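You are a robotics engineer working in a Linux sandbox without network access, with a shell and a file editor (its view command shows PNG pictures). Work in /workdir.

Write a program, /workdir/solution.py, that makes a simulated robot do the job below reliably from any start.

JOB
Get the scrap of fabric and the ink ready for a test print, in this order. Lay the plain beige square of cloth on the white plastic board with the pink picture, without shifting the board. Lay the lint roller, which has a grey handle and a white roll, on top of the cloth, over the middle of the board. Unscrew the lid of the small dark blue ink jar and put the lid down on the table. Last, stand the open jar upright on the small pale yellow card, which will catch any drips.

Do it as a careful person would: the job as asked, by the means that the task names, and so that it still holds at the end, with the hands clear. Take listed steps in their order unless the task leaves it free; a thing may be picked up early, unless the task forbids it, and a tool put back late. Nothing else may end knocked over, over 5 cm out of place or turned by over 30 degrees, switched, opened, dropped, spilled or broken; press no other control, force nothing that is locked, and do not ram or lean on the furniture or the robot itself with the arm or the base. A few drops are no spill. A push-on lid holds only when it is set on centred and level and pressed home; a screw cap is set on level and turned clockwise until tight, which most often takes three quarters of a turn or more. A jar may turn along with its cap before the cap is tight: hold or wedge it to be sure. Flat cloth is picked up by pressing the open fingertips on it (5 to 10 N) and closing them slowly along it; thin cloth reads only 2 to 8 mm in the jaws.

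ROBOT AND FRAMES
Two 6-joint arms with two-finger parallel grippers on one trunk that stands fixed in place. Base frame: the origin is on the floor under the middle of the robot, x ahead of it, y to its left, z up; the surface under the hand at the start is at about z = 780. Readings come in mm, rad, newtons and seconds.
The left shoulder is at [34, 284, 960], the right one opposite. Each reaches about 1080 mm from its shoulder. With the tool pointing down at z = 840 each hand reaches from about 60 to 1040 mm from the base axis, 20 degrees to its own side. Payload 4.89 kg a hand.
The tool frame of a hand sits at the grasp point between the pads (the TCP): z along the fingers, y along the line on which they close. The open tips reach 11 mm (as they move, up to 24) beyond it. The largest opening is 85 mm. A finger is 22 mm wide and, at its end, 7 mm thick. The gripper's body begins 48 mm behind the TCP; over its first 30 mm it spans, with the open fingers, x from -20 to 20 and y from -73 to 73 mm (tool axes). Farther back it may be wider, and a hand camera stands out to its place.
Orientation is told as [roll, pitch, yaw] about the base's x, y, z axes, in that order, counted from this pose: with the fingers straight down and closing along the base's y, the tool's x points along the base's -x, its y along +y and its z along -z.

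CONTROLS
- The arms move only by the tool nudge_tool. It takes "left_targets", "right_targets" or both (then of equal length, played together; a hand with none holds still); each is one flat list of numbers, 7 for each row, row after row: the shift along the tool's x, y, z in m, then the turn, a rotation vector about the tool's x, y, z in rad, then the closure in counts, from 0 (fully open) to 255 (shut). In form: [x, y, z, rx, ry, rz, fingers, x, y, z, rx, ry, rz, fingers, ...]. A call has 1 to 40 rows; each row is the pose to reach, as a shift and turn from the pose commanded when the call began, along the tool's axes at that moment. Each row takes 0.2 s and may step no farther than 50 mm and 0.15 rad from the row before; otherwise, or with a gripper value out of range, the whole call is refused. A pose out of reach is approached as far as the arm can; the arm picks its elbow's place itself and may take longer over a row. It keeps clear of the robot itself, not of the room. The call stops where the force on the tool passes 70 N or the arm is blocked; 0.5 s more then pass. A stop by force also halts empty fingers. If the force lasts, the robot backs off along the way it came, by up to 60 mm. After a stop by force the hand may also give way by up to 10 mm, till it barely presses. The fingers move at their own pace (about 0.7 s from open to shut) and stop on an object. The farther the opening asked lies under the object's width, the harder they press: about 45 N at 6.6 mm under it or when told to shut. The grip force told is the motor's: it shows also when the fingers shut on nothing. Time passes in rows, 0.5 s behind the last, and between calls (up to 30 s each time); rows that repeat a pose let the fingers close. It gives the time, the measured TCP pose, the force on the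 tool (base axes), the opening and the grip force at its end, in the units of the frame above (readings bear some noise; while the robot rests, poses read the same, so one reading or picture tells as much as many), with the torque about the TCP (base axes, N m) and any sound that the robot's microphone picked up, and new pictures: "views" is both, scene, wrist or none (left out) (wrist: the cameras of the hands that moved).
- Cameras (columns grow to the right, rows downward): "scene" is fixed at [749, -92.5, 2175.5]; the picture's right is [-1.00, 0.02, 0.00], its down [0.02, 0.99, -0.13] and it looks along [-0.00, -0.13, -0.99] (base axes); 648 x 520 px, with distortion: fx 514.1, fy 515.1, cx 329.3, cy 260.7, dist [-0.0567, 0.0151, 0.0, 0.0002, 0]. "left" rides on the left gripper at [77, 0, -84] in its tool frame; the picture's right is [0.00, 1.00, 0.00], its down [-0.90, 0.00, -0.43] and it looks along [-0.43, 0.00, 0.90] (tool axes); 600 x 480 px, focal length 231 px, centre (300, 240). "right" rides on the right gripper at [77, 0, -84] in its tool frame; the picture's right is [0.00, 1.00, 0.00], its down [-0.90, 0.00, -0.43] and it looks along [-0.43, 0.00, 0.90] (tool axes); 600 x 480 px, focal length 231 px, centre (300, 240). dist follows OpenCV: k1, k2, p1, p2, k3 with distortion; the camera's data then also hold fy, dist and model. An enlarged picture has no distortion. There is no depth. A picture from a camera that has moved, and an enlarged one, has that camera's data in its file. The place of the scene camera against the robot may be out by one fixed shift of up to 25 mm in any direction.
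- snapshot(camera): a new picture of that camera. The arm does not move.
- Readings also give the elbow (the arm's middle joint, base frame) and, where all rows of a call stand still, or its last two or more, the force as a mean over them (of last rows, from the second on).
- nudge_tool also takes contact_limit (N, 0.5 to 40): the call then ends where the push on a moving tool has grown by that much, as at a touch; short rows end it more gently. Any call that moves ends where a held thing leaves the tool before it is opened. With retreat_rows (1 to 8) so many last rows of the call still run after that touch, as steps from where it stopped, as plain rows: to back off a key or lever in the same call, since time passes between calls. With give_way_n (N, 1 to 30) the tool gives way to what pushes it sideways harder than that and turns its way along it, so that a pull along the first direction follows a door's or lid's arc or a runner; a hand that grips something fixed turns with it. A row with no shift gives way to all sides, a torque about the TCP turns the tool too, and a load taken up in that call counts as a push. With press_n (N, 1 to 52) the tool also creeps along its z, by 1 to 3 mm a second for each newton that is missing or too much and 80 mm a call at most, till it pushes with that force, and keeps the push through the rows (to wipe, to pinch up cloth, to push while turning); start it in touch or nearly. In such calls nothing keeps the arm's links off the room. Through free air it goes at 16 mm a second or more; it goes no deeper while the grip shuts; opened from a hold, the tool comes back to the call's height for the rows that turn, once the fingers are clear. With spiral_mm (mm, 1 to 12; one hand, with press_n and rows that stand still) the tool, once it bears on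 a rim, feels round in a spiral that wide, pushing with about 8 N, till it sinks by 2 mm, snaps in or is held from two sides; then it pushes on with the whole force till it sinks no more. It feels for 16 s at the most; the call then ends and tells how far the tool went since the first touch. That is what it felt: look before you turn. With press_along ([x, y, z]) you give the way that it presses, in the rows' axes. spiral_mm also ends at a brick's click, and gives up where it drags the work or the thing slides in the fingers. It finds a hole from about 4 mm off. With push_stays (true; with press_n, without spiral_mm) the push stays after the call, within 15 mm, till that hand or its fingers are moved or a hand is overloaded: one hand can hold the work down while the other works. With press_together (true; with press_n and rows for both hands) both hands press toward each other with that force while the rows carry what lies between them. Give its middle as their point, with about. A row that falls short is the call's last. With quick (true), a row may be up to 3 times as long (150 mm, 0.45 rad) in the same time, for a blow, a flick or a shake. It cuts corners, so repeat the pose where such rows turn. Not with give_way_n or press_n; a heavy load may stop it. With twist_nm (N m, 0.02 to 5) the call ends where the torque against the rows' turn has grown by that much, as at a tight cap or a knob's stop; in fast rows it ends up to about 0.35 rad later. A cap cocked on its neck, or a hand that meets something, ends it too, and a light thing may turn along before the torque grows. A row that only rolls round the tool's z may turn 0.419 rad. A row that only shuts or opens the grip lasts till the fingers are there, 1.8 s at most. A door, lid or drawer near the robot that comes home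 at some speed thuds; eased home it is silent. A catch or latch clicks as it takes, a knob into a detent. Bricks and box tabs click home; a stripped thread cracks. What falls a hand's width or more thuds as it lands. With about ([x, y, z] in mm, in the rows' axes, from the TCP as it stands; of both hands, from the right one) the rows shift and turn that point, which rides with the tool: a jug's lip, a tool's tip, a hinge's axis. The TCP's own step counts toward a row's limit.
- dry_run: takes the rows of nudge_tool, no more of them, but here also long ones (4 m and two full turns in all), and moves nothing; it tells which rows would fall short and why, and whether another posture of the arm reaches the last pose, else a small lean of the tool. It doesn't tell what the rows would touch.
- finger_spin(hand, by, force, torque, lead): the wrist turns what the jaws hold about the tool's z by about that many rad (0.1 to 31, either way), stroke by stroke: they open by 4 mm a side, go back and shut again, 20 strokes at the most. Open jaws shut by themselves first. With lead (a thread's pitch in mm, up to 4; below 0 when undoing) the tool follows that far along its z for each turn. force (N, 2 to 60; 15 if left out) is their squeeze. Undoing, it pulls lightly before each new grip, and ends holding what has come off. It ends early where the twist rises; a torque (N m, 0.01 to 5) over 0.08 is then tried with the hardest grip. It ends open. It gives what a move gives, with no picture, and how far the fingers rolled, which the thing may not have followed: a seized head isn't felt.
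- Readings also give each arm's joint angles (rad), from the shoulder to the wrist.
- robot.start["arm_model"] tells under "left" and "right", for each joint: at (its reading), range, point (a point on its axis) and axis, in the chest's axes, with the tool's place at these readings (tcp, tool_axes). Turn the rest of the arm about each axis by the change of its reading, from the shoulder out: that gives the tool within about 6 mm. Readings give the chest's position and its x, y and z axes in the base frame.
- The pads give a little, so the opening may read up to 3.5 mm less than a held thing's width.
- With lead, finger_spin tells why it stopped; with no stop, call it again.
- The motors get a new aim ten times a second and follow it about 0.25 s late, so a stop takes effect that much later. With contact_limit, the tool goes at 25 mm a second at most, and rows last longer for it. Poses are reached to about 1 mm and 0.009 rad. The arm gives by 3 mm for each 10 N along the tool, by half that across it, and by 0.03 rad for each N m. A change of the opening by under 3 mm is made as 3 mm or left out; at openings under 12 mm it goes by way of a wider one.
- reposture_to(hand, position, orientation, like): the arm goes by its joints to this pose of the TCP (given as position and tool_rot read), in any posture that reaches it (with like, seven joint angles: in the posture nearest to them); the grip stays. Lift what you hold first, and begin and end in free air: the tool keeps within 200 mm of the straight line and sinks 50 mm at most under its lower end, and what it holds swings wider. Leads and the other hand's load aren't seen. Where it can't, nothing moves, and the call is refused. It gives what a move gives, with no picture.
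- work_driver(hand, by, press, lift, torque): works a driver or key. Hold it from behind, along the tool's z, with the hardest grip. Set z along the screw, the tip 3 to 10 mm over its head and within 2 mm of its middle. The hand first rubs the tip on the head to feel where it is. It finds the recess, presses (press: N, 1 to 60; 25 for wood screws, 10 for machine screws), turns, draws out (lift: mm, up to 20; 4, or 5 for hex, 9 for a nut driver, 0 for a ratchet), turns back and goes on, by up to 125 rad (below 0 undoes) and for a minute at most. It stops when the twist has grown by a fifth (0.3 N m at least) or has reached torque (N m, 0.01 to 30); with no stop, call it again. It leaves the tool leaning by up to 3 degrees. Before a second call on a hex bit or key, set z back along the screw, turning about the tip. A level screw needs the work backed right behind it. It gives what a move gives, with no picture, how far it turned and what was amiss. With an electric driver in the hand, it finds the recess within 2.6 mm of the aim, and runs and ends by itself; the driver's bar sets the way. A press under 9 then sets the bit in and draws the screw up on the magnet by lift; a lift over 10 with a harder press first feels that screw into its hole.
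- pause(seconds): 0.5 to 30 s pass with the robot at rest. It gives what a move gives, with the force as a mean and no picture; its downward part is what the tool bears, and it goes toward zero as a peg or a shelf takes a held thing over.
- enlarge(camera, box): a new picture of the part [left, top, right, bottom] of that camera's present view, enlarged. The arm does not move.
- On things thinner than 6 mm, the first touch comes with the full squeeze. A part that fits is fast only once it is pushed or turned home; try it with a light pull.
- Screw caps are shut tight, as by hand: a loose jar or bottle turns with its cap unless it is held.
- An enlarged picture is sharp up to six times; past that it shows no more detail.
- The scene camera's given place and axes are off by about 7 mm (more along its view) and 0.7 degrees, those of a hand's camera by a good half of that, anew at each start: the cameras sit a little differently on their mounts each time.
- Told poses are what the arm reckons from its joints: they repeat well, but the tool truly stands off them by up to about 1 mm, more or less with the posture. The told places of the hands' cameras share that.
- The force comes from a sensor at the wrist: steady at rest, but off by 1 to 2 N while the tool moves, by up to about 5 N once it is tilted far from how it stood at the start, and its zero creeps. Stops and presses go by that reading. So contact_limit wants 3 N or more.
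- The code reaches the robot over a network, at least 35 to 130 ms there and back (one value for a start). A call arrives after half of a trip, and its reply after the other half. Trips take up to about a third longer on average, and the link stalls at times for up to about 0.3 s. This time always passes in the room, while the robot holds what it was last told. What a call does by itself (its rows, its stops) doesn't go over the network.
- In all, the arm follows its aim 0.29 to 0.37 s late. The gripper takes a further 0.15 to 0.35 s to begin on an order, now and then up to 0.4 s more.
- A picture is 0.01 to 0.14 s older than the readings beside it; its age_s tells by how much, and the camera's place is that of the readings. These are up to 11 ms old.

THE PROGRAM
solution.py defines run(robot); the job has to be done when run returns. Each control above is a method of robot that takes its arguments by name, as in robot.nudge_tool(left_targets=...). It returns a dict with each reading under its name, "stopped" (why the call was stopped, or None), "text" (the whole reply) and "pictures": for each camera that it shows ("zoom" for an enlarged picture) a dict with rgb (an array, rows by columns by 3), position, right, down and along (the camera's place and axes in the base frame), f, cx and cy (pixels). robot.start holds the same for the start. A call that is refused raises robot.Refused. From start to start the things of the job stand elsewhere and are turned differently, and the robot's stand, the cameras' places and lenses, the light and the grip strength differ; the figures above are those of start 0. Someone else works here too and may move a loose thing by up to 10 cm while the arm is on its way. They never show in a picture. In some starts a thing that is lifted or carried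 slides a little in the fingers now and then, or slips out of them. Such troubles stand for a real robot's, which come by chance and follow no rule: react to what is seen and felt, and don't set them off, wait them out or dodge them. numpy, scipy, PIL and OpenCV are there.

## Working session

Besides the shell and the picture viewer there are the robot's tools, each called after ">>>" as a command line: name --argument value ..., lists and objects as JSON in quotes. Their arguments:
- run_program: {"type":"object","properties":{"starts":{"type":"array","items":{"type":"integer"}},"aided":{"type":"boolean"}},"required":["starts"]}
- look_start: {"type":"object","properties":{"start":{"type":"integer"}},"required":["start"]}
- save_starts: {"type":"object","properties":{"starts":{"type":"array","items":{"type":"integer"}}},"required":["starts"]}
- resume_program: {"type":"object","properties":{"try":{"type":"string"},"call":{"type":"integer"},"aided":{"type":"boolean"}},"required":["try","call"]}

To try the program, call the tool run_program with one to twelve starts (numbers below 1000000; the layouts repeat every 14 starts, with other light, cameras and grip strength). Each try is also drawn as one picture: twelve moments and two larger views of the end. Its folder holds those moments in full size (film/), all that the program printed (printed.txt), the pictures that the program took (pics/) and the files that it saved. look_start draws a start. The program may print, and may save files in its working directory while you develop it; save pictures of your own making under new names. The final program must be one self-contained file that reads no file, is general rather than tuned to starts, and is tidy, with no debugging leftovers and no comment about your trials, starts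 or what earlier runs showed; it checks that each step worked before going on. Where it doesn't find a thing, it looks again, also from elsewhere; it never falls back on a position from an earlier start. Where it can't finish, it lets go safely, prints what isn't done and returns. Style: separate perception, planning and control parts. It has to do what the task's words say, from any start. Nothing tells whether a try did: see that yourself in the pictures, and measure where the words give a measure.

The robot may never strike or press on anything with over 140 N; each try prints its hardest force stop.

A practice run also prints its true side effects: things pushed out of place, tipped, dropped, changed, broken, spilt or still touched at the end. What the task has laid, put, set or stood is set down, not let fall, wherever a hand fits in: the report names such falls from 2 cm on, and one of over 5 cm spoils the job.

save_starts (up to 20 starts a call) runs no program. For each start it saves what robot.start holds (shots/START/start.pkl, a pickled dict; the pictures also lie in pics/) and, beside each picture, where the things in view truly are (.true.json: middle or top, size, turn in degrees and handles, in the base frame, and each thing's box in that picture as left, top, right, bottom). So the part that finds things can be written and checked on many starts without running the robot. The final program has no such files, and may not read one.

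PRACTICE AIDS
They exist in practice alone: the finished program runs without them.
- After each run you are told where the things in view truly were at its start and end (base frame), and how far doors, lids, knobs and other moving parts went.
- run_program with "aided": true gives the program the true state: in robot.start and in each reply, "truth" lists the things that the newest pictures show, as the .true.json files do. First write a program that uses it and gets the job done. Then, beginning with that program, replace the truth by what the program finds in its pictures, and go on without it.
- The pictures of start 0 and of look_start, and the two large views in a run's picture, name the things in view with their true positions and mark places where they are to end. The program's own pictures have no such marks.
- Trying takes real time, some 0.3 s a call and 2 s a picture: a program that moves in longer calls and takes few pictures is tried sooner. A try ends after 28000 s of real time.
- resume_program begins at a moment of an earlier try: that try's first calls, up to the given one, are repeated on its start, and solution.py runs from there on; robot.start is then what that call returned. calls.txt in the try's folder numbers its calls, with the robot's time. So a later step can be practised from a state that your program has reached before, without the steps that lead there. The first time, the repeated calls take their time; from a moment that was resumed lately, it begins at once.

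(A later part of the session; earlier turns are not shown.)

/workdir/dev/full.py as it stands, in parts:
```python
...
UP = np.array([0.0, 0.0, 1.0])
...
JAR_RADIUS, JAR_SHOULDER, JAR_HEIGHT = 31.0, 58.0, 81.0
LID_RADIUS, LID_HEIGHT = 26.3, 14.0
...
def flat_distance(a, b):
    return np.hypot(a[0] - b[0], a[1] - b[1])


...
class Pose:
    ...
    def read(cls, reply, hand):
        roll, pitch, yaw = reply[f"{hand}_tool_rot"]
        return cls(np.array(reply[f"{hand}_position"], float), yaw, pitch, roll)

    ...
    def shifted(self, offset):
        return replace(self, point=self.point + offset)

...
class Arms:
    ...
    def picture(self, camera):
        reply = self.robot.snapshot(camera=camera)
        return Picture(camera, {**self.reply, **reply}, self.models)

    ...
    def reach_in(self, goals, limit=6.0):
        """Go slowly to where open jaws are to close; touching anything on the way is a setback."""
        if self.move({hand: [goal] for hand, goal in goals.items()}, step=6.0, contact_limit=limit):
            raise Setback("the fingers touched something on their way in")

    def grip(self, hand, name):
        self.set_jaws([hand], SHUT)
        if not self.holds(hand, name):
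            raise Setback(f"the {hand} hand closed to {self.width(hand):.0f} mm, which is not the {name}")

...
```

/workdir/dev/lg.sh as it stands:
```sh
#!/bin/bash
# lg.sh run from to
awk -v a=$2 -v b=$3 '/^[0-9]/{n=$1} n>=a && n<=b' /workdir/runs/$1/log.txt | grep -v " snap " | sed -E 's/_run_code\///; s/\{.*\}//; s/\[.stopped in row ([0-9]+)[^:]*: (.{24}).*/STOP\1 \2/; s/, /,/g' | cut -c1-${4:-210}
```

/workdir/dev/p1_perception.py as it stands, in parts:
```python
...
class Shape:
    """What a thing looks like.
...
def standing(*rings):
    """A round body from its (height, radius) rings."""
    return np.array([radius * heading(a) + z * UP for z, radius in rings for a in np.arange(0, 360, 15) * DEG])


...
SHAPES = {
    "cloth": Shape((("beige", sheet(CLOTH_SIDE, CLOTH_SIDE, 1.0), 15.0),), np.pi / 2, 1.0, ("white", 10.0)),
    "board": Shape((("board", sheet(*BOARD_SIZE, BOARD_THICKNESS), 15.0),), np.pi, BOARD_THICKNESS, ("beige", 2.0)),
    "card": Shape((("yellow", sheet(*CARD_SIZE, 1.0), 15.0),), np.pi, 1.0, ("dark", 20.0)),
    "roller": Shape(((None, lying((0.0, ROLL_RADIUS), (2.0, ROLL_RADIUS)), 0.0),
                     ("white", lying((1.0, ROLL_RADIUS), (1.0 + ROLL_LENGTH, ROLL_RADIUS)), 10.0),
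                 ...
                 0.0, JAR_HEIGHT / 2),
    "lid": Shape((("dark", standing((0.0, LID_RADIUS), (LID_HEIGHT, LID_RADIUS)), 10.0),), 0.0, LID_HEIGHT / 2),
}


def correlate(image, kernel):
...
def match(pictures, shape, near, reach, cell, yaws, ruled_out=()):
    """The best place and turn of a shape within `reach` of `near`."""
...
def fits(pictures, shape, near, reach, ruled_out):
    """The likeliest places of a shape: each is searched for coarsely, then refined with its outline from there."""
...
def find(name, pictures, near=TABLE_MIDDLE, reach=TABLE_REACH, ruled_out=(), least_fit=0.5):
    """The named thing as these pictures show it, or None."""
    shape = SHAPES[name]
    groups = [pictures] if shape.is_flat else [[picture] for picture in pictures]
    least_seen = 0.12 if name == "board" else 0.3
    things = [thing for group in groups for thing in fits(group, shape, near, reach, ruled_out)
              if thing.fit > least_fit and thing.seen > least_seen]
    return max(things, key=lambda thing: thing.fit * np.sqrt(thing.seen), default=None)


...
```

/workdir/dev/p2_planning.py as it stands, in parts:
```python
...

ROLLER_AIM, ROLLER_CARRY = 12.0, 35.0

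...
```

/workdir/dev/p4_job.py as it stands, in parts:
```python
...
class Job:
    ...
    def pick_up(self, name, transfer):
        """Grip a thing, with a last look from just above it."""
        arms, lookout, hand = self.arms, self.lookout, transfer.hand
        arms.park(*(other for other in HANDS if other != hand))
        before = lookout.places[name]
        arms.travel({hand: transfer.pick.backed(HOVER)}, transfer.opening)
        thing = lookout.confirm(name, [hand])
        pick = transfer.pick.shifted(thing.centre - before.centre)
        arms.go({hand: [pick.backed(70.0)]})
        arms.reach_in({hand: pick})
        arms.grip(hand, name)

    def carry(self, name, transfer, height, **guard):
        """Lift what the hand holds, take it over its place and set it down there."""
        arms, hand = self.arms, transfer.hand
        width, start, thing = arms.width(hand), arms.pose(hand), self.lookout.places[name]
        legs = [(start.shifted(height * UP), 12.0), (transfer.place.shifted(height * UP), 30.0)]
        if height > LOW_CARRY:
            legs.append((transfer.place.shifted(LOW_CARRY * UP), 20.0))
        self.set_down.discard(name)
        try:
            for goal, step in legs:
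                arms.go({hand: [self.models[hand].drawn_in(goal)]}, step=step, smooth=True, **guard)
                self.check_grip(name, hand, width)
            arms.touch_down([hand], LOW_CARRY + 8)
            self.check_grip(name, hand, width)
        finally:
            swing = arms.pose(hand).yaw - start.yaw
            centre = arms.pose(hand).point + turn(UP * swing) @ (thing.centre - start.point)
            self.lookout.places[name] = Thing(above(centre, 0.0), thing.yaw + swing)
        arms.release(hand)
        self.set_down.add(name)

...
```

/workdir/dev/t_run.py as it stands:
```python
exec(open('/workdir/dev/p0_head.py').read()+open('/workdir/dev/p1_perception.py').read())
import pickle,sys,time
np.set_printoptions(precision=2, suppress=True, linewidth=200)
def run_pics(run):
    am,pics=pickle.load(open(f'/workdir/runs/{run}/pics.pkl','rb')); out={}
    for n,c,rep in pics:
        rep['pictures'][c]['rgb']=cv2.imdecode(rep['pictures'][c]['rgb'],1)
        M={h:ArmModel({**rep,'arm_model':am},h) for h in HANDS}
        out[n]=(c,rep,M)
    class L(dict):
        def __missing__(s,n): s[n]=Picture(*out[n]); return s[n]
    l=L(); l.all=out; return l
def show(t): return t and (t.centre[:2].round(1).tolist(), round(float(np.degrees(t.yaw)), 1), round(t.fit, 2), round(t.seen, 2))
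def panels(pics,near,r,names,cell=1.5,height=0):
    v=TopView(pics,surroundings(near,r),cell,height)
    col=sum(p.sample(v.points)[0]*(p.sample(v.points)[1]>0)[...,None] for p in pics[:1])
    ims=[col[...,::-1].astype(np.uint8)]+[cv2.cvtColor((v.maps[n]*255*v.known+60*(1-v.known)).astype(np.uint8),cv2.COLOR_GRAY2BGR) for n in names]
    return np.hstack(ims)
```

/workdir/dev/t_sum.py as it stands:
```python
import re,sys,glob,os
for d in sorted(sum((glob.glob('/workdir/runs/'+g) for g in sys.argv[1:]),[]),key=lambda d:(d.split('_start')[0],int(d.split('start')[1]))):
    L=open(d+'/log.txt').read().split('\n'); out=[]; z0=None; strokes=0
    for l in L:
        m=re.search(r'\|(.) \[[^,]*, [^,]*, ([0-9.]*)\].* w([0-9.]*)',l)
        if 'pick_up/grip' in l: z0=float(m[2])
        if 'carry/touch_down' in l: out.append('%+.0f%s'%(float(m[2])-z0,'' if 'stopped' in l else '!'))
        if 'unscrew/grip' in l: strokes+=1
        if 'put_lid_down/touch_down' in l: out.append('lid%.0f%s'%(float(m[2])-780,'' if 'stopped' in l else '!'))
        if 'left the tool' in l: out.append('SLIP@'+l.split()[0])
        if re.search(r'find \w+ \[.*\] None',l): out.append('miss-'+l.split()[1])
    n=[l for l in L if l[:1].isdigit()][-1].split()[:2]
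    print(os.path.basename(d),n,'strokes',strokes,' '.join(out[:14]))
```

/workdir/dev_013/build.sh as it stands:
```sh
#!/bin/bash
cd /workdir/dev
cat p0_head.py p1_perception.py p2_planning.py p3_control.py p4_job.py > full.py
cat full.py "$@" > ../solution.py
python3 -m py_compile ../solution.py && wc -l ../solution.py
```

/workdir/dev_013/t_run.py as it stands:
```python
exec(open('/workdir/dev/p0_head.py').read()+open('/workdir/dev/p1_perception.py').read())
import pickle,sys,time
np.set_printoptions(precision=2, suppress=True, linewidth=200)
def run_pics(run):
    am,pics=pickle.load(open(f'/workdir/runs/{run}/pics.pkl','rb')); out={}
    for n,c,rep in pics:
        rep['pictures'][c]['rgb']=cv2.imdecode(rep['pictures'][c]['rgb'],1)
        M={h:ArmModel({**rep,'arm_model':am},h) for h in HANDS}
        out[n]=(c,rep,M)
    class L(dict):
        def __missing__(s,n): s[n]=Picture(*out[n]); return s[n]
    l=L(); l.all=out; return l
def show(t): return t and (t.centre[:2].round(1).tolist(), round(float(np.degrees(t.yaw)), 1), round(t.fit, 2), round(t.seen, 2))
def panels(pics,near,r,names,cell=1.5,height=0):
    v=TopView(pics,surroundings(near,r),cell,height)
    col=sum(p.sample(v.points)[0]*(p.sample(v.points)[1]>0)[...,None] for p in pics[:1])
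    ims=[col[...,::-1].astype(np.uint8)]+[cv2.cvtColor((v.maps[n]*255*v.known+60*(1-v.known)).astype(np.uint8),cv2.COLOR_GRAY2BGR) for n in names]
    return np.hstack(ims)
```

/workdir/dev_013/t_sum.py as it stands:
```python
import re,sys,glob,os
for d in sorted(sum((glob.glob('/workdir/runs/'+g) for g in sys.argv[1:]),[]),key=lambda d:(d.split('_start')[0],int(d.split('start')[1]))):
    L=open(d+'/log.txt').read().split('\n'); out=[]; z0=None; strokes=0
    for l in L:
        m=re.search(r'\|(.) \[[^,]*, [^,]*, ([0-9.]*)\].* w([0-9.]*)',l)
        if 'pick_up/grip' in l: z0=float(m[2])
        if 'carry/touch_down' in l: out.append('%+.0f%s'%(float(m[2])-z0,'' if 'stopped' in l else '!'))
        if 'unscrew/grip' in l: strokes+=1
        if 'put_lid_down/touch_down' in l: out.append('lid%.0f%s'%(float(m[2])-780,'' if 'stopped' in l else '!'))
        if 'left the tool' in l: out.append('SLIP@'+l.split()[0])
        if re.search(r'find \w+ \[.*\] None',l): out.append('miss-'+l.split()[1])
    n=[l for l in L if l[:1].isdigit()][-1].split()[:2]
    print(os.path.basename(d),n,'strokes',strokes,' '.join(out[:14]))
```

View /tmp/a.png

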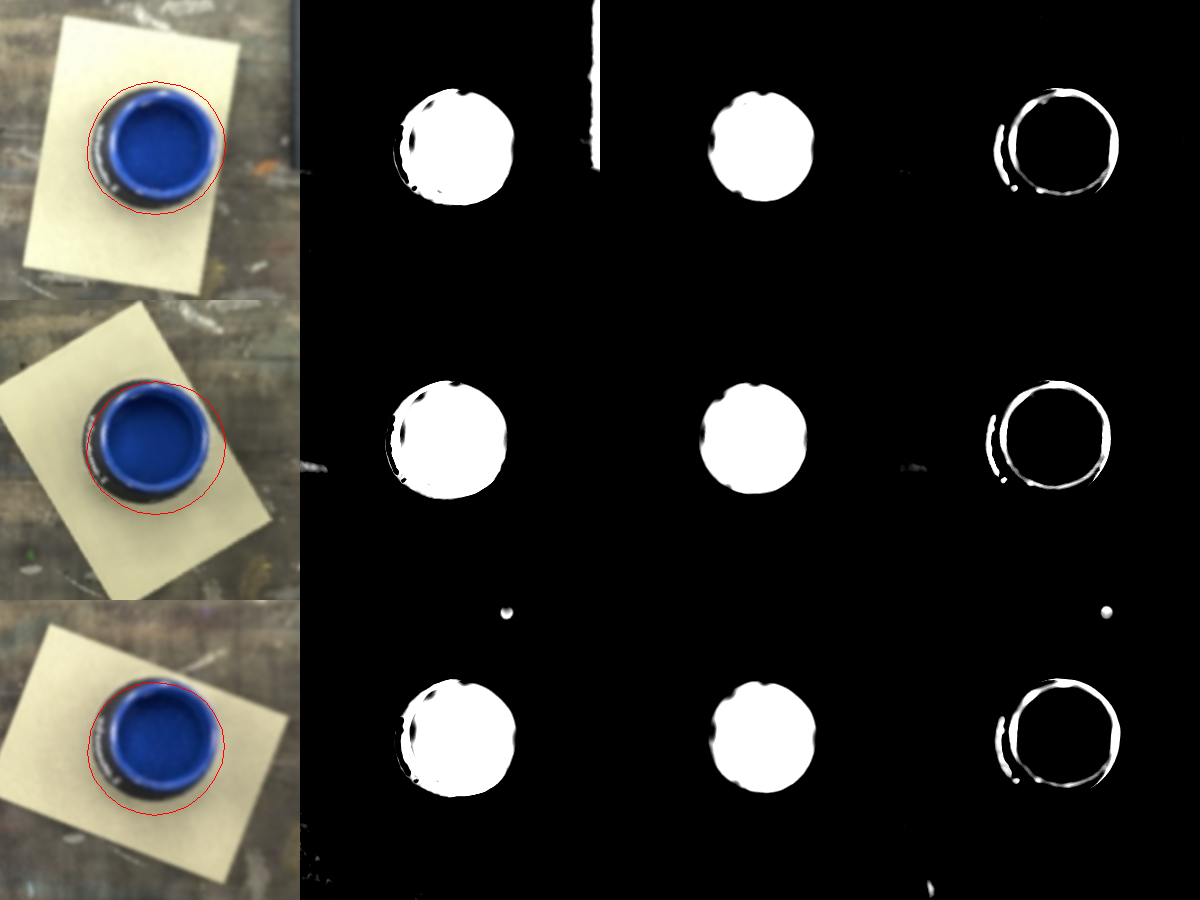

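```bash
cd /workdir/dev; cat > x.py <<'E'
exec(open('/workdir/dev/t_run.py').read())
import re,glob,os,ast
cases=[]
for d in sorted(glob.glob('/workdir/runs/014_*')+glob.glob('/workdir/runs/013_start[3-7]')):
    run=os.path.basename(d); P=run_pics(run); opened=False; seen=set()
    for line in open(d+'/log.txt'):
        if 'put_lid_down' in line: opened=True
        if 'stand_jar_on_card' in line and 'carry' in line: opened='card'
        m=re.match(r'(\d+) snap (\w+) (\S+)',line)
        if m: n,cam,kind=int(m[1]),m[2],m[3].split('/')[0]; continue
        m=re.match(r"\s+find jar (\[.*?\]) (None|\(.*?\)) (\('TRUE'.*\))",line)
        if not m: continue
        T=ast.literal_eval(m[3]); true=np.array([*T[1][:2],0.]); key=(opened,kind)
        if key in seen or (cam!='scene' and np.hypot(*(P.all[n][1]['pictures'][cam]['position'][:2]-true[:2]))>200): continue
        seen.add(key); cases.append((key,P[n],true))
    del P
for rb,rt,ht in ((31,26.3,81),(29.5,24.5,79),(28.5,23.5,78),(27.5,22.5,78),(26.5,22,77)):
    SHAPES['jar']=Shape((("dark", standing((0.0, rb), (JAR_SHOULDER-3, rb), (ht, rt)), 12.0),),0.0, JAR_HEIGHT / 2)
    st={}
    for key,p,true in cases:
        t=find('jar',[p],true,50.,least_fit=0)
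        st.setdefault(key,[]).append((flat_distance(t.centre,true),t.fit))
    print(rb,rt,ht,' | '.join('%s/%s e%.1f/%.0f f%.2f/%.2f'%(k[0],k[1][:4],np.median(np.array(v)[:,0]),np.array(v)[:,0].max(),np.array(v)[:,1].min(),np.median(np.array(v)[:,1])) for k,v in st.items()))
E
time python3 x.py
```

```text
Traceback (most recent call last):
  File "/workdir/dev/x.py", line 22, in <module>
    st.setdefault(key,[]).append((flat_distance(t.centre,true),t.fit))
                                                ^^^^^^^^
AttributeError: 'NoneType' object has no attribute 'centre'

real	0m7.355s
user	0m7.172s
sys	0m0.364s
```

```bash
cd /workdir/dev; sed -i "s/        t=find('jar',\[p\],true,50.,least_fit=0)/        t=find('jar',[p],true,50.,least_fit=0)\n        if not t: print('none',key,true); continue/" x.py; python3 x.py
```

```text
none ('card', 'overview') [823. 128.   0.]
31 26.3 81 False/over e14.0/32 f0.70/0.78 | False/look e5.6/8 f0.71/0.82 | False/conf e4.5/10 f0.67/0.78 | True/look e4.6/9 f0.59/0.72 | True/conf e5.7/10 f0.59/0.71 | card/look e4.6/7 f0.44/0.57 | card/conf e5.2/7 f0.73/0.74 | card/over e2.7/3 f0.48/0.55
none ('card', 'overview') [823. 128.   0.]
29.5 24.5 79 False/over e13.9/32 f0.61/0.74 | False/look e4.9/9 f0.74/0.79 | False/conf e4.5/14 f0.72/0.77 | True/look e3.5/8 f0.73/0.81 | True/conf e5.2/9 f0.77/0.83 | card/look e4.1/9 f0.62/0.74 | card/conf e5.7/6 f0.83/0.83 | card/over e2.7/4 f0.63/0.70
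none ('card', 'overview') [823. 128.   0.]
28.5 23.5 78 False/over e13.6/33 f0.53/0.70 | False/look e4.7/9 f0.70/0.77 | False/conf e5.7/15 f0.67/0.72 | True/look e3.7/9 f0.72/0.81 | True/conf e4.7/8 f0.74/0.81 | card/look e3.4/9 f0.74/0.85 | card/conf e5.3/5 f0.77/0.79 | card/over e3.5/4 f0.73/0.79
none ('card', 'overview') [823. 128.   0.]
27.5 22.5 78 False/over e16.0/38 f0.51/0.64 | False/look e5.7/9 f0.66/0.72 | False/conf e6.6/18 f0.61/0.69 | True/look e3.6/9 f0.64/0.76 | True/conf e4.0/10 f0.71/0.76 | card/look e3.9/9 f0.77/0.89 | card/conf e5.2/7 f0.71/0.73 | card/over e3.5/4 f0.82/0.86
none ('card', 'overview') [823. 128.   0.]
26.5 22 77 False/over e17.6/40 f0.50/0.58 | False/look e5.8/10 f0.59/0.66 | False/conf e8.5/19 f0.60/0.64 | True/look e3.7/11 f0.56/0.70 | True/conf e4.3/11 f0.67/0.70 | card/look e3.8/9 f0.71/0.87 | card/conf e6.9/11 f0.65/0.68 | card/over e3.4/5 f0.87/0.89
```

```bash
cd /workdir/dev; cat > ed.py <<'E'
def sub(path, pairs):
    path='/workdir/dev/'+path
    s=open(path).read()
    for a,b in pairs:
        assert s.count(a)==1,(path,a,s.count(a))
        s=s.replace(a,b)
    open(path,'w').write(s)
E
python3 - <<'E'
from ed import sub
sub('p1_perception.py',[('''    "lid": Shape((("dark", standing((0.0, LID_RADIUS), (LID_HEIGHT, LID_RADIUS)), 10.0),), 0.0, LID_HEIGHT / 2),
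}
''','''    "lid": Shape((("dark", standing((0.0, LID_RADIUS), (LID_HEIGHT, LID_RADIUS)), 10.0),), 0.0, LID_HEIGHT / 2),
}
OPEN_JAR = replace(SHAPES["jar"], parts=(("dark", standing((0.0, 28.5), (55.0, 28.5), (78.0, 23.5)), 12.0),))
'''),
('''    shape = SHAPES[name]
    groups = [pictures] if shape.is_flat else [[picture] for picture in pictures]
    least_seen = 0.12 if name == "board" else 0.3
    things = [thing for group in groups for thing in fits(group, shape, near, reach, ruled_out)
''','''    shapes = [SHAPES[name], OPEN_JAR] if name == "jar" else [SHAPES[name]]
    groups = [pictures] if shapes[0].is_flat else [[picture] for picture in pictures]
    least_seen = 0.12 if name == "board" else 0.3
    things = [thing for group, shape in product(groups, shapes) for thing in fits(group, shape, near, reach, ruled_out)
''')])
E
timeout 550 python3 t_reg.py jar,lid '014_*' | tail -20; grep -A1 "pinch_cloth/reach_in" -A3 ../runs/014_*/log.txt | grep "find cloth" | sed 's/.*014_//' | cut -c1-140
```

```text
('jar', 'look_at') 36 miss 0 err med/max 4.3 8.4 fit min/med 0.7 0.82 seen min 1.0 along 0.8 3.2
('jar', 'confirm') 36 miss 0 err med/max 4.8 10.8 fit min/med 0.68 0.77 seen min 0.45 along -0.8 3.1
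start14/log.txt-      find cloth ['left', 'right'] ([546.0, 158.0], -1.8, 0.83, 0.4) ('TRUE', [551.0, 159.0, 781.0], None, None, 1.0)
start15/log.txt-      find cloth ['left', 'right'] ([496.0, 158.0], -2.4, 0.84, 0.39) ('TRUE', [501.0, 159.0, 781.0], None, None, 1.0)
start16/log.txt-      find cloth ['left', 'right'] ([450.0, 158.0], -1.8, 0.88, 0.39) ('TRUE', [451.0, 159.0, 781.0], None, None, 1.0)
start18/log.txt-      find cloth ['left', 'right'] ([498.0, 210.0], -2.6, 0.82, 0.4) ('TRUE', [501.0, 209.0, 781.0], None, None, 1.0)
start19/log.txt-      find cloth ['left', 'right'] ([552.0, 206.0], -1.0, 0.81, 0.41) ('TRUE', [551.0, 209.0, 781.0], None, None, 1.0)
start20/log.txt-      find cloth ['left', 'right'] ([554.0, 150.0], -2.4, 0.84, 0.41) ('TRUE', [551.0, 159.0, 781.0], None, None, 1.0)
start21/log.txt-      find cloth ['left', 'right'] ([498.0, 158.0], -1.6, 0.82, 0.39) ('TRUE', [501.0, 159.0, 781.0], None, None, 1.0)
start22/log.txt-      find cloth ['left', 'right'] ([448.0, 156.0], -1.8, 0.85, 0.4) ('TRUE', [451.0, 159.0, 781.0], None, None, 1.0)
start23/log.txt-      find cloth ['left', 'right'] ([548.0, 158.0], -0.8, 0.81, 0.39) ('TRUE', [551.0, 159.0, 781.0], None, None, 1.0)
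start24/log.txt-      find cloth ['left', 'right'] ([498.0, 208.0], -1.6, 0.82, 0.4) ('TRUE', [501.0, 209.0, 781.0], None, None, 1.0)
start25/log.txt-      find cloth ['left', 'right'] ([448.0, 202.0], 2.6, 0.78, 0.4) ('TRUE', [451.0, 209.0, 781.0], None, None, 1.0)
start26/log.txt-      find cloth ['left', 'right'] ([496.0, 204.0], -1.0, 0.82, 0.41) ('TRUE', [501.0, 209.0, 781.0], None, None, 1.0)
```

```bash
cd /workdir/dev; python3 - <<'E'
from ed import sub
sub('p2_planning.py',[('ROLLER_AIM, ROLLER_CARRY = 12.0, 35.0','ROLLER_AIM, ROLLER_CARRY = 12.0, 85.0')])
sub('p4_job.py',[('(transfer.place.shifted(height * UP), 30.0)]','(transfer.place.shifted(height * UP), 22.0)]'),
('''        arms.reach_in({hand: pick})
        arms.grip(hand, name)
''','''        arms.reach_in({hand: pick})
        find(name, [arms.picture(hand)], thing.centre, 130.0, least_fit=0.0)
        arms.grip(hand, name)
''')])
E
./build.sh dbg.py
```

```text
1256 ../solution.py
```

>>> run_program --starts '[21,27,28,29,30,32,33,34,35,36,37,38]' --aided true

```text
start 21: the program ran to its end; ended at 353 s after 166 calls; force stops 0; side effects: none; picture: runs/015_start21/film.png
truly, at the start (base frame, mm): calico square middle [501.0, 159.0, 781.0], its own corners [[346.0, 318.0, 781.0], [344.0, 15.0, 781.0], [647.0, 7.0, 781.0], [649.0, 309.0, 781.0]], 100% lying open; plastic board middle [605.0, -266.0, 781.0], turned 73.0 degrees; lint roller middle [1031.0, -284.0, 806.0], turned 175.0 degrees; ink jar middle [744.0, 22.0, 819.0], turned -90.0 degrees; side table top [804.0, -211.0, 780.0], turned -90.0 degrees; swatch card middle [749.0, 320.0, 781.0], turned 57.0 degrees; mixing cup middle [900.0, 333.0, 828.0], turned -90.0 degrees; ink jar lid middle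 [744.0, 22.0, 854.0], turned -90.0 degrees
truly, at the end (base frame, mm): calico square middle [617.0, -268.0, 784.0], its own corners [[522.0, -70.0, 781.0], [426.0, -357.0, 782.0], [714.0, -453.0, 782.0], [794.0, -173.0, 782.0]], 100% lying open; plastic board middle [605.0, -266.0, 781.0], turned 73.0 degrees; lint roller middle [614.0, -269.0, 808.0], turned 174.0 degrees; ink jar middle [751.0, 320.0, 820.0], turned -123.0 degrees; side table top [804.0, -211.0, 780.0], turned -90.0 degrees; swatch card middle [749.0, 320.0, 781.0], turned 57.0 degrees; stained rag middle [636.0, -697.0, 788.0], its own corners [[458.0, -638.0, 781.0], [553.0, -858.0, 781.0], [813.0, -740.0, 781.0], [707.0, -529.0, 782.0]], 71% lying open
Setback (unscrew the lid and put it down): stopped in row 12 (right hand): the force on the tool changed by as much as was asked; the commanded pose now lies on the row's line, as far along as the tool got
Setback (unscrew the lid and put it down): stopped in row 6 (right hand): the force on the tool changed by as much as was asked; the commanded pose now lies on the row's line, as far along as the tool got
The job is done.

start 27: the program ran to its end; ended at 309 s after 138 calls; force stops 0; side effects: none; picture: runs/015_start27/film.png
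truly, at the start (base frame, mm): calico square middle [551.0, 209.0, 781.0], its own corners [[395.0, 368.0, 781.0], [394.0, 65.0, 781.0], [697.0, 57.0, 781.0], [699.0, 359.0, 781.0]], 100% lying open; plastic board middle [663.0, -283.0, 781.0], turned -90.0 degrees; lint roller middle [722.0, -64.0, 806.0], turned 28.0 degrees; ink jar middle [794.0, 61.0, 819.0], turned -90.0 degrees; side table top [854.0, -161.0, 780.0], turned -90.0 degrees; swatch card middle [862.0, 262.0, 781.0], turned 0.0 degrees; ink jar lid middle [794.0, 61.0, 854.0], turned -90.0 degrees
truly, at the end (base frame, mm): calico square middle [679.0, -278.0, 783.0], its own corners [[529.0, -120.0, 781.0], [526.0, -421.0, 782.0], [824.0, -424.0, 782.0], [819.0, -131.0, 782.0]], 98% lying open; plastic board middle [663.0, -283.0, 781.0], turned -90.0 degrees; lint roller middle [648.0, -290.0, 808.0], turned 27.0 degrees; ink jar middle [864.0, 262.0, 820.0], turned -113.0 degrees; side table top [854.0, -161.0, 780.0], turned -90.0 degrees; swatch card middle [862.0, 262.0, 781.0], turned 0.0 degrees; stained rag middle [686.0, -647.0, 788.0], its own corners [[509.0, -588.0, 781.0], [604.0, -808.0, 781.0], [863.0, -690.0, 781.0], [757.0, -479.0, 782.0]], 71% lying open
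Setback (lay the cloth on the board): stopped in row 4 (left hand): the held thing left the tool; the commanded pose is now the measured one
The job is done.

start 28: the program ran to its end; ended at 366 s after 166 calls; force stops 0; side effects: none; picture: runs/015_start28/film.png
truly, at the start (base frame, mm): calico square middle [551.0, 159.0, 781.0], its own corners [[396.0, 318.0, 781.0], [394.0, 15.0, 781.0], [697.0, 6.0, 781.0], [699.0, 309.0, 781.0]], 100% lying open; plastic board middle [565.0, -284.0, 781.0], turned -77.0 degrees; lint roller middle [997.0, -229.0, 806.0], turned -167.0 degrees; ink jar middle [794.0, 4.0, 819.0], turned -90.0 degrees; side table top [854.0, -211.0, 780.0], turned -90.0 degrees; swatch card middle [835.0, 167.0, 781.0], turned 149.0 degrees; ink jar lid middle [794.0, 4.0, 854.0], turned -90.0 degrees
truly, at the end (base frame, mm): calico square middle [573.0, -285.0, 783.0], its own corners [[387.0, -167.0, 782.0], [457.0, -462.0, 782.0], [748.0, -396.0, 782.0], [676.0, -107.0, 782.0]], 100% lying open; plastic board middle [565.0, -284.0, 781.0], turned -77.0 degrees; lint roller middle [586.0, -292.0, 807.0], turned -168.0 degrees; ink jar middle [872.0, 173.0, 820.0], turned -104.0 degrees; side table top [854.0, -211.0, 780.0], turned -90.0 degrees; swatch card middle [870.0, 173.0, 781.0], turned 145.0 degrees; stained rag middle [686.0, -697.0, 788.0], its own corners [[508.0, -638.0, 781.0], [603.0, -858.0, 781.0], [863.0, -740.0, 781.0], [757.0, -529.0, 782.0]], 71% lying open
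Setback (unscrew the lid and put it down): stopped in row 6 (right hand): the force on the tool changed by as much as was asked; the commanded pose now lies on the row's line, as far along as the tool got
Setback (stand the jar on the card): stopped in row 13 (left hand): the force on the tool changed by as much as was asked; the commanded pose now lies on the row's line, as far along as the tool got
The job is done.

start 29: the program ran to its end; ended at 308 s after 134 calls; force stops 0; side effects: none; picture: runs/015_start29/film.png
truly, at the start (base frame, mm): calico square middle [501.0, 159.0, 781.0], its own corners [[346.0, 318.0, 781.0], [344.0, 15.0, 781.0], [647.0, 7.0, 781.0], [649.0, 309.0, 781.0]], 100% lying open; plastic board middle [569.0, -303.0, 781.0], turned 8.0 degrees; lint roller middle [814.0, -227.0, 806.0], turned 106.0 degrees; ink jar middle [717.0, -31.0, 819.0], turned -90.0 degrees; side table top [804.0, -211.0, 780.0], turned -90.0 degrees; swatch card middle [816.0, 129.0, 781.0], turned -81.0 degrees; ink jar lid middle [717.0, -31.0, 854.0], turned -90.0 degrees; mixing cup middle [873.0, 280.0, 828.0], turned -90.0 degrees
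truly, at the end (base frame, mm): calico square middle [578.0, -310.0, 782.0], its own corners [[403.0, -176.0, 782.0], [445.0, -475.0, 782.0], [743.0, -436.0, 782.0], [696.0, -142.0, 782.0]], 100% lying open; plastic board middle [569.0, -303.0, 781.0], turned 8.0 degrees; lint roller middle [574.0, -331.0, 807.0], turned 103.0 degrees; ink jar middle [817.0, 132.0, 820.0], turned -103.0 degrees; side table top [804.0, -211.0, 780.0], turned -90.0 degrees; swatch card middle [816.0, 129.0, 781.0], turned -81.0 degrees; stained rag middle [636.0, -697.0, 788.0], its own corners [[458.0, -638.0, 781.0], [553.0, -858.0, 781.0], [813.0, -740.0, 781.0], [707.0, -529.0, 782.0]], 71% lying open
The job is done.

start 30: the program ran to its end; ended at 333 s after 145 calls; force stops 0; side effects: none; picture: runs/015_start30/film.png
truly, at the start (base frame, mm): calico square middle [451.0, 159.0, 781.0], its own corners [[295.0, 318.0, 781.0], [294.0, 15.0, 781.0], [597.0, 7.0, 781.0], [599.0, 309.0, 781.0]], 100% lying open; plastic board middle [464.0, -223.0, 781.0], turned -170.0 degrees; lint roller middle [929.0, -205.0, 806.0], turned -58.0 degrees; ink jar middle [694.0, 0.0, 819.0], turned -90.0 degrees; side table top [754.0, -211.0, 780.0], turned -90.0 degrees; swatch card middle [695.0, 333.0, 781.0], turned 110.0 degrees; ink jar lid middle [694.0, 0.0, 854.0], turned -90.0 degrees; mixing cup middle [850.0, 311.0, 828.0], turned -90.0 degrees
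truly, at the end (base frame, mm): calico square middle [471.0, -209.0, 783.0], its own corners [[299.0, -71.0, 782.0], [339.0, -371.0, 782.0], [623.0, -341.0, 792.0], [600.0, -52.0, 781.0]], 100% lying open; plastic board middle [464.0, -223.0, 781.0], turned -170.0 degrees; lint roller middle [460.0, -205.0, 808.0], turned -61.0 degrees; ink jar middle [697.0, 330.0, 820.0], turned -101.0 degrees; side table top [754.0, -211.0, 780.0], turned -90.0 degrees; swatch card middle [695.0, 333.0, 781.0], turned 110.0 degrees; stained rag middle [586.0, -697.0, 788.0], its own corners [[409.0, -638.0, 781.0], [504.0, -858.0, 781.0], [763.0, -740.0, 781.0], [657.0, -529.0, 782.0]], 71% lying open
Setback (lay the roller on the cloth): stopped in row 12 (right hand): the held thing left the tool; the commanded pose is now the measured one
The job is done.

start 32: the program ran to its end; ended at 305 s after 134 calls; force stops 0; side effects: none; picture: runs/015_start32/film.png
truly, at the start (base frame, mm): calico square middle [501.0, 209.0, 781.0], its own corners [[346.0, 368.0, 781.0], [344.0, 65.0, 781.0], [647.0, 57.0, 781.0], [649.0, 359.0, 781.0]], 100% lying open; plastic board middle [559.0, -300.0, 781.0], turned -94.0 degrees; lint roller middle [949.0, -235.0, 806.0], turned 169.0 degrees; ink jar middle [744.0, 34.0, 819.0], turned -90.0 degrees; side table top [804.0, -161.0, 780.0], turned -90.0 degrees; swatch card middle [798.0, 212.0, 781.0], turned -7.0 degrees; ink jar lid middle [744.0, 34.0, 854.0], turned -90.0 degrees
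truly, at the end (base frame, mm): calico square middle [568.0, -296.0, 782.0], its own corners [[425.0, -127.0, 781.0], [402.0, -428.0, 782.0], [702.0, -455.0, 782.0], [726.0, -158.0, 781.0]], 100% lying open; plastic board middle [559.0, -300.0, 781.0], turned -94.0 degrees; lint roller middle [571.0, -303.0, 808.0], turned 169.0 degrees; ink jar middle [799.0, 216.0, 820.0], turned -105.0 degrees; side table top [804.0, -161.0, 780.0], turned -90.0 degrees; swatch card middle [798.0, 212.0, 781.0], turned -7.0 degrees; stained rag middle [636.0, -647.0, 788.0], its own corners [[458.0, -588.0, 781.0], [553.0, -808.0, 781.0], [813.0, -690.0, 781.0], [707.0, -479.0, 782.0]], 71% lying open
The job is done.

start 33: the program ran to its end; ended at 344 s after 150 calls; force stops 0; side effects: none; picture: runs/015_start33/film.png
truly, at the start (base frame, mm): calico square middle [551.0, 209.0, 781.0], its own corners [[396.0, 368.0, 781.0], [394.0, 65.0, 781.0], [697.0, 56.0, 781.0], [699.0, 359.0, 781.0]], 100% lying open; plastic board middle [634.0, -143.0, 781.0], turned -90.0 degrees; lint roller middle [975.0, -207.0, 806.0], turned 26.0 degrees; ink jar middle [794.0, 67.0, 819.0], turned -90.0 degrees; side table top [854.0, -161.0, 780.0], turned -90.0 degrees; swatch card middle [792.0, 289.0, 781.0], turned -166.0 degrees; ink jar lid middle [794.0, 67.0, 854.0], turned -90.0 degrees
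truly, at the end (base frame, mm): calico square middle [644.0, -143.0, 782.0], its own corners [[487.0, 13.0, 782.0], [490.0, -288.0, 782.0], [791.0, -291.0, 782.0], [788.0, 6.0, 782.0]], 100% lying open; plastic board middle [634.0, -143.0, 781.0], turned -90.0 degrees; lint roller middle [611.0, -158.0, 807.0], turned 27.0 degrees; ink jar middle [795.0, 287.0, 820.0], turned -104.0 degrees; side table top [854.0, -161.0, 780.0], turned -90.0 degrees; swatch card middle [792.0, 289.0, 781.0], turned -166.0 degrees; stained rag middle [686.0, -647.0, 788.0], its own corners [[508.0, -588.0, 781.0], [603.0, -808.0, 781.0], [863.0, -690.0, 781.0], [757.0, -479.0, 782.0]], 71% lying open
Setback (unscrew the lid and put it down): stopped in row 8 (right hand): the force on the tool changed by as much as was asked; the commanded pose now lies on the row's line, as far along as the tool got
The job is done.

start 34: the program ran to its end; ended at 313 s after 134 calls; force stops 0; side effects: none; picture: runs/015_start34/film.png
truly, at the start (base frame, mm): calico square middle [551.0, 159.0, 781.0], its own corners [[396.0, 318.0, 781.0], [394.0, 15.0, 781.0], [697.0, 6.0, 781.0], [699.0, 309.0, 781.0]], 100% lying open; plastic board middle [560.0, -225.0, 781.0], turned 75.0 degrees; lint roller middle [950.0, -216.0, 806.0], turned -128.0 degrees; ink jar middle [794.0, 24.0, 819.0], turned -90.0 degrees; side table top [854.0, -211.0, 780.0], turned -90.0 degrees; swatch card middle [787.0, 291.0, 781.0], turned -90.0 degrees; ink jar lid middle [794.0, 24.0, 854.0], turned -90.0 degrees; mixing cup middle [950.0, 335.0, 828.0], turned -90.0 degrees
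truly, at the end (base frame, mm): calico square middle [574.0, -222.0, 782.0], its own corners [[467.0, -29.0, 781.0], [386.0, -320.0, 782.0], [675.0, -405.0, 782.0], [756.0, -119.0, 781.0]], 100% lying open; plastic board middle [560.0, -225.0, 781.0], turned 75.0 degrees; lint roller middle [570.0, -216.0, 808.0], turned -128.0 degrees; ink jar middle [791.0, 292.0, 820.0], turned -99.0 degrees; side table top [854.0, -211.0, 780.0], turned -90.0 degrees; swatch card middle [787.0, 291.0, 781.0], turned -90.0 degrees; stained rag middle [686.0, -697.0, 788.0], its own corners [[508.0, -638.0, 781.0], [603.0, -858.0, 781.0], [863.0, -740.0, 781.0], [757.0, -529.0, 782.0]], 71% lying open
The job is done.

start 35: the program ran to its end; ended at 318 s after 136 calls; force stops 0; side effects: none; picture: runs/015_start35/film.png
truly, at the start (base frame, mm): calico square middle [501.0, 159.0, 781.0], its own corners [[346.0, 318.0, 781.0], [344.0, 15.0, 781.0], [647.0, 7.0, 781.0], [649.0, 309.0, 781.0]], 100% lying open; plastic board middle [605.0, -266.0, 781.0], turned 73.0 degrees; lint roller middle [1031.0, -284.0, 806.0], turned 175.0 degrees; ink jar middle [744.0, 22.0, 819.0], turned -90.0 degrees; side table top [804.0, -211.0, 780.0], turned -90.0 degrees; swatch card middle [749.0, 320.0, 781.0], turned 57.0 degrees; mixing cup middle [900.0, 333.0, 828.0], turned -90.0 degrees; ink jar lid middle [744.0, 22.0, 854.0], turned -90.0 degrees
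truly, at the end (base frame, mm): calico square middle [613.0, -270.0, 783.0], its own corners [[511.0, -77.0, 782.0], [426.0, -367.0, 782.0], [699.0, -449.0, 782.0], [787.0, -165.0, 782.0]], 100% lying open; plastic board middle [605.0, -266.0, 781.0], turned 73.0 degrees; lint roller middle [612.0, -270.0, 808.0], turned 175.0 degrees; ink jar middle [750.0, 319.0, 820.0], turned -101.0 degrees; side table top [804.0, -211.0, 780.0], turned -90.0 degrees; swatch card middle [749.0, 320.0, 781.0], turned 57.0 degrees; stained rag middle [636.0, -697.0, 788.0], its own corners [[458.0, -638.0, 781.0], [553.0, -858.0, 781.0], [813.0, -740.0, 781.0], [707.0, -529.0, 782.0]], 71% lying open
The job is done.

start 36: the program ran to its end; ended at 296 s after 133 calls; force stops 0; side effects: none; picture: runs/015_start36/film.png
truly, at the start (base frame, mm): calico square middle [451.0, 159.0, 781.0], its own corners [[296.0, 318.0, 781.0], [294.0, 15.0, 781.0], [597.0, 7.0, 781.0], [599.0, 309.0, 781.0]], 100% lying open; plastic board middle [471.0, -210.0, 781.0], turned -2.0 degrees; lint roller middle [829.0, -173.0, 806.0], turned -15.0 degrees; ink jar middle [694.0, -5.0, 819.0], turned -90.0 degrees; side table top [754.0, -211.0, 780.0], turned -90.0 degrees; swatch card middle [714.0, 209.0, 781.0], turned 172.0 degrees; ink jar lid middle [694.0, -5.0, 854.0], turned -90.0 degrees; mixing cup middle [850.0, 306.0, 828.0], turned -90.0 degrees
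truly, at the end (base frame, mm): calico square middle [488.0, -214.0, 783.0], its own corners [[330.0, -59.0, 782.0], [338.0, -361.0, 782.0], [613.0, -363.0, 787.0], [632.0, -67.0, 782.0]], 100% lying open; plastic board middle [471.0, -210.0, 781.0], turned -2.0 degrees; lint roller middle [465.0, -203.0, 807.0], turned -14.0 degrees; ink jar middle [715.0, 204.0, 820.0], turned -102.0 degrees; side table top [754.0, -211.0, 780.0], turned -90.0 degrees; swatch card middle [714.0, 209.0, 781.0], turned 172.0 degrees; stained rag middle [586.0, -697.0, 788.0], its own corners [[408.0, -638.0, 781.0], [503.0, -858.0, 781.0], [763.0, -740.0, 781.0], [657.0, -529.0, 782.0]], 71% lying open
The job is done.

start 37: the program ran to its end; ended at 291 s after 133 calls; force stops 0; side effects: none; picture: runs/015_start37/film.png
truly, at the start (base frame, mm): calico square middle [551.0, 159.0, 781.0], its own corners [[396.0, 318.0, 781.0], [394.0, 15.0, 781.0], [697.0, 6.0, 781.0], [699.0, 309.0, 781.0]], 100% lying open; plastic board middle [531.0, -236.0, 781.0], turned -87.0 degrees; lint roller middle [914.0, -292.0, 806.0], turned -5.0 degrees; ink jar middle [794.0, -7.0, 819.0], turned -90.0 degrees; side table top [854.0, -211.0, 780.0], turned -90.0 degrees; swatch card middle [799.0, 212.0, 781.0], turned -11.0 degrees; ink jar lid middle [794.0, -7.0, 854.0], turned -90.0 degrees; mixing cup middle [950.0, 304.0, 828.0], turned -90.0 degrees
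truly, at the end (base frame, mm): calico square middle [538.0, -229.0, 784.0], its own corners [[375.0, -80.0, 781.0], [402.0, -382.0, 782.0], [664.0, -376.0, 782.0], [679.0, -82.0, 782.0]], 98% lying open; plastic board middle [531.0, -236.0, 781.0], turned -87.0 degrees; lint roller middle [515.0, -235.0, 808.0], turned -6.0 degrees; ink jar middle [800.0, 213.0, 820.0], turned -102.0 degrees; side table top [854.0, -211.0, 780.0], turned -90.0 degrees; swatch card middle [799.0, 212.0, 781.0], turned -11.0 degrees; stained rag middle [686.0, -697.0, 788.0], its own corners [[508.0, -638.0, 781.0], [603.0, -858.0, 781.0], [863.0, -740.0, 781.0], [757.0, -529.0, 782.0]], 71% lying open
The job is done.

start 38: the program ran to its end; ended at 388 s after 175 calls; force stops 0; side effects: none; picture: runs/015_start38/film.png
truly, at the start (base frame, mm): calico square middle [501.0, 209.0, 781.0], its own corners [[346.0, 368.0, 781.0], [344.0, 65.0, 781.0], [647.0, 57.0, 781.0], [649.0, 359.0, 781.0]], 100% lying open; plastic board middle [527.0, -254.0, 781.0], turned 83.0 degrees; lint roller middle [925.0, -209.0, 806.0], turned -153.0 degrees; ink jar middle [722.0, 19.0, 819.0], turned -90.0 degrees; side table top [804.0, -161.0, 780.0], turned -90.0 degrees; swatch card middle [797.0, 174.0, 781.0], turned 15.0 degrees; mixing cup middle [877.0, 330.0, 828.0], turned -90.0 degrees; ink jar lid middle [722.0, 19.0, 854.0], turned -90.0 degrees; ink pad middle [950.0, 130.0, 786.0], turned -90.0 degrees; stained rag middle [636.0, -647.0, 788.0], its own corners [[458.0, -588.0, 781.0], [553.0, -808.0, 781.0], [813.0, -690.0, 781.0], [707.0, -479.0, 782.0]], 71% lying open
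truly, at the end (base frame, mm): calico square middle [523.0, -242.0, 783.0], its own corners [[400.0, -60.0, 781.0], [348.0, -358.0, 782.0], [615.0, -407.0, 782.0], [695.0, -125.0, 782.0]], 99% lying open; plastic board middle [527.0, -254.0, 781.0], turned 83.0 degrees; lint roller middle [540.0, -246.0, 807.0], turned -148.0 degrees; ink jar middle [801.0, 177.0, 820.0], turned -96.0 degrees; side table top [804.0, -161.0, 780.0], turned -90.0 degrees; swatch card middle [797.0, 174.0, 781.0], turned 15.0 degrees; stained rag middle [636.0, -647.0, 788.0], its own corners [[458.0, -588.0, 781.0], [553.0, -808.0, 781.0], [813.0, -690.0, 781.0], [707.0, -479.0, 782.0]], 71% lying open
Setback (lay the roller on the cloth): stopped in row 11 (right hand): the held thing left the tool; the commanded pose is now the measured one
Setback (lay the roller on the cloth): the fingers touched something on their way in
Setback (lay the roller on the cloth): stopped in row 15 (right hand): the held thing left the tool; the commanded pose is now the measured one
The job is done.
```

```bash
cd /workdir/dev; python3 t_sum.py '015_*'; ./lg.sh 015_start27 16 36 250; echo; grep -n "stand_jar_on_card/move_upright/carry\|find card" ../runs/015_start28/log.txt | sed -E 's/^[0-9]+://; s/\{.*\}//; s/\[.stopped in row ([0-9]+)[^:]*: (.{24}).*/STOP\1/; s/, /,/g' | cut -c1-170
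```

```text
015_start21 ['166', 't=353.1'] strokes 5 +2 +0 lid21 +1
015_start27 ['138', 't=309.1'] strokes 5 SLIP@25 miss-roller +2 +0 lid22 +1
015_start28 ['166', 't=365.7'] strokes 5 +2 +0 lid22 +1
015_start29 ['134', 't=308.0'] strokes 5 +2 +0 lid21 +2
015_start30 ['145', 't=333.0'] strokes 5 miss-roller SLIP@38 -1 +0 lid21 +1
015_start32 ['134', 't=304.8'] strokes 5 +2 +0 lid21 +3
015_start33 ['150', 't=343.6'] strokes 5 miss-roller +1 +0 lid21 +2
015_start34 ['134', 't=312.9'] strokes 5 -0 +0 lid21 +1
015_start35 ['136', 't=318.3'] strokes 5 +3 -0 lid20 +1
015_start36 ['133', 't=295.7'] strokes 5 miss-roller +2 +0 lid20 +1
015_start37 ['133', 't=290.5'] strokes 5 miss-roller +1 +0 lid21 +2
015_start38 ['175', 't=388.1'] strokes 5 SLIP@40 SLIP@66 +2 +1 lid20 +1
16 t=36.8 lay_cloth/pinch_cloth/set_jaws  |l [666.1,327.0,805.8] rpy[0,0,-90] F[-1.1,0.0,6.8] w2.4 g51.1 |r [666.3,83.7,806.9] rpy[0,0,-90] F[0.1,0.4,7.3] w2.4 g50.9 
17 t=38.0 lay_cloth/pinch_cloth/carry_cloth  |l [662.1,324.9,828.5] rpy[0,0,-90] F[0.2,0.2,-0.7] w2.4 g50.9 |r [660.1,84.0,828.0] rpy[0,0,-90] F[-0.1,0.3,-0.1] w2.4 g50.6 
18 t=41.5 work_through/lay_cloth/carry_cloth  |l [546.0,325.8,1073.7] rpy[0,0,-90] F[0.1,-0.2,-0.7] w2.4 g51.2 |r [544.5,85.1,1073.2] rpy[0,0,-90] F[0.1,0.4,0.1] w2.4 g50.6 
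19 t=47.0 work_through/lay_cloth/carry_cloth  |l [506.6,-155.5,1072.4] rpy[0,-16,-90] F[0.4,0.2,-0.3] w2.4 g50.6 |r [502.9,-402.0,1070.8] rpy[0,0,-90] F[-0.3,1.1,0.0] w2.4 g50.6 
      find board ['left','right'] ([667.5,-286.5],-0.0,0.8,0.89) ('TRUE',[663.0,-283.0,781.0],-90.0,0,None)
22 t=52.0 work_through/lay_cloth/carry_cloth  |l [766.8,-155.4,834.3] rpy[0,-16,-90] F[0.5,-0.8,0.3] w2.4 g50.7 |r [767.2,-401.8,836.5] rpy[0,0,-90] F[-0.7,0.4,0.3] w2.4 g51.2 
23 t=54.5 work_through/lay_cloth/carry_cloth  |l [761.0,-155.6,809.8] rpy[0,-16,-90] F[0.3,-0.5,6.1] w2.4 g51.1 |r [761.4,-401.6,808.3] rpy[0,0,-90] F[-0.4,0.5,3.3] w2.4 g50.4 
24 t=57.6 work_through/lay_cloth/spread_and_release  |l [785.3,-154.7,805.6] rpy[0,-16,-90] F[-0.9,-0.9,9.9] w48.3 g1.7 |r [785.4,-402.0,805.0] rpy[0,0,-90] F[-0.8,-0.2,5.4] w50.0 g0.2 
25 t=58.8 work_through/lay_cloth/spread_and_release  |l [785.8,-154.8,838.0] rpy[0,-16,-90] F[0.2,0.1,-0.4] w50.5 g0.0 |r [785.2,-402.3,840.5] rpy[0,0,-90] F[0.0,-0.1,0.1] w50.0 g0.0 STOP4 the held thing left the 
26 t=60.3 work_through/let_go/withdraw  |r [784.7,-402.4,940.8] rpy[0,0,-90] F[-0.3,-0.4,0.1] w50.0 g0.2 
27 t=61.8 work_through/let_go/withdraw  |l [785.6,-127.2,934.7] rpy[0,-16,-90] F[0.4,-0.3,-0.2] w50.5 g0.1 
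28 t=66.5 look_at/park/travel  |l [400.9,599.8,1020.2] rpy[0,0,0] F[-0.1,-0.4,-0.1] w85.3 g0.2 
29 t=71.1 _close_look/look_at/travel  |r [695.0,-281.0,1163.8] rpy[0,0,12] F[-0.5,-0.2,0.0] w85.3 g0.0 
      find board ['right'] ([668.7,-281.3],-0.0,0.93,0.31) ('TRUE',[663.0,-283.0,781.0],-90.0,0,None)
      find cloth ['right'] ([679.8,-276.2],-2.4,0.94,0.87) ('TRUE',[679.0,-278.0,783.0],None,None,0.98)
      find board ['right'] ([667.8,-280.2],-0.0,0.94,0.31) ('TRUE',[663.0,-283.0,781.0],-90.0,0,None)
33 t=74.2 _close_look/look_at/travel  |r [734.8,-58.2,1013.5] rpy[0,0,28] F[-0.5,-0.5,0.7] w85.3 g0.0 
      find roller ['right'] ([729.3,-60.5],27.6,0.85,1.0) ('TRUE',[722.0,-64.0,806.0],28.0,0,None)
35 t=78.1 lay_roller/pick_up/travel  |r [704.3,-73.7,909.0] rpy[0,0,28] F[-0.2,-0.1,0.7] w62.1 g0.1 
      find roller ['right'] ([731.6,-59.4],27.6,0.86,1.0) ('TRUE',[722.0,-64.0,806.0],28.0,0,None)

      find card ['scene'] ([848.9,153.6],-30.8,0.96,1.0) ('TRUE',[835.0,167.0,781.0],149.0,0,None)
      find card ['left'] ([832.7,165.9],-31.6,0.97,1.0) ('TRUE',[835.0,167.0,781.0],149.0,0,None)
127 t=289.8 stand_jar_on_card/move_upright/carry  |l [571.2,124.6,849.1] rpy[0,0,0] F[-0.9,0.1,2.4] w56.8 g30.0 
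128 t=298.1 stand_jar_on_card/move_upright/carry  |l [749.4,152.1,850.9] rpy[0,0,0] F[0.5,0.1,1.8] w55.2 g35.9 STOP13
      find card ['left'] ([867.4,173.1],-35.0,0.96,0.96) ('TRUE',[870.0,173.0,781.0],145.0,0,None)
143 t=320.6 stand_jar_on_card/move_upright/carry  |l [752.9,150.9,848.3] rpy[0,0,0] F[-0.6,0.5,-2.3] w60.1 g42.7 
144 t=326.1 stand_jar_on_card/move_upright/carry  |l [867.8,173.1,848.2] rpy[0,0,0] F[-0.8,0.1,-1.9] w60.1 g43.2 
      find card ['left'] ([867.5,173.1],-34.2,0.93,0.41) ('TRUE',[870.0,173.0,781.0],145.0,0,None)
      find card ['left'] ([867.5,172.2],-34.2,0.93,0.42) ('TRUE',[870.0,173.0,781.0],145.0,0,None)
```

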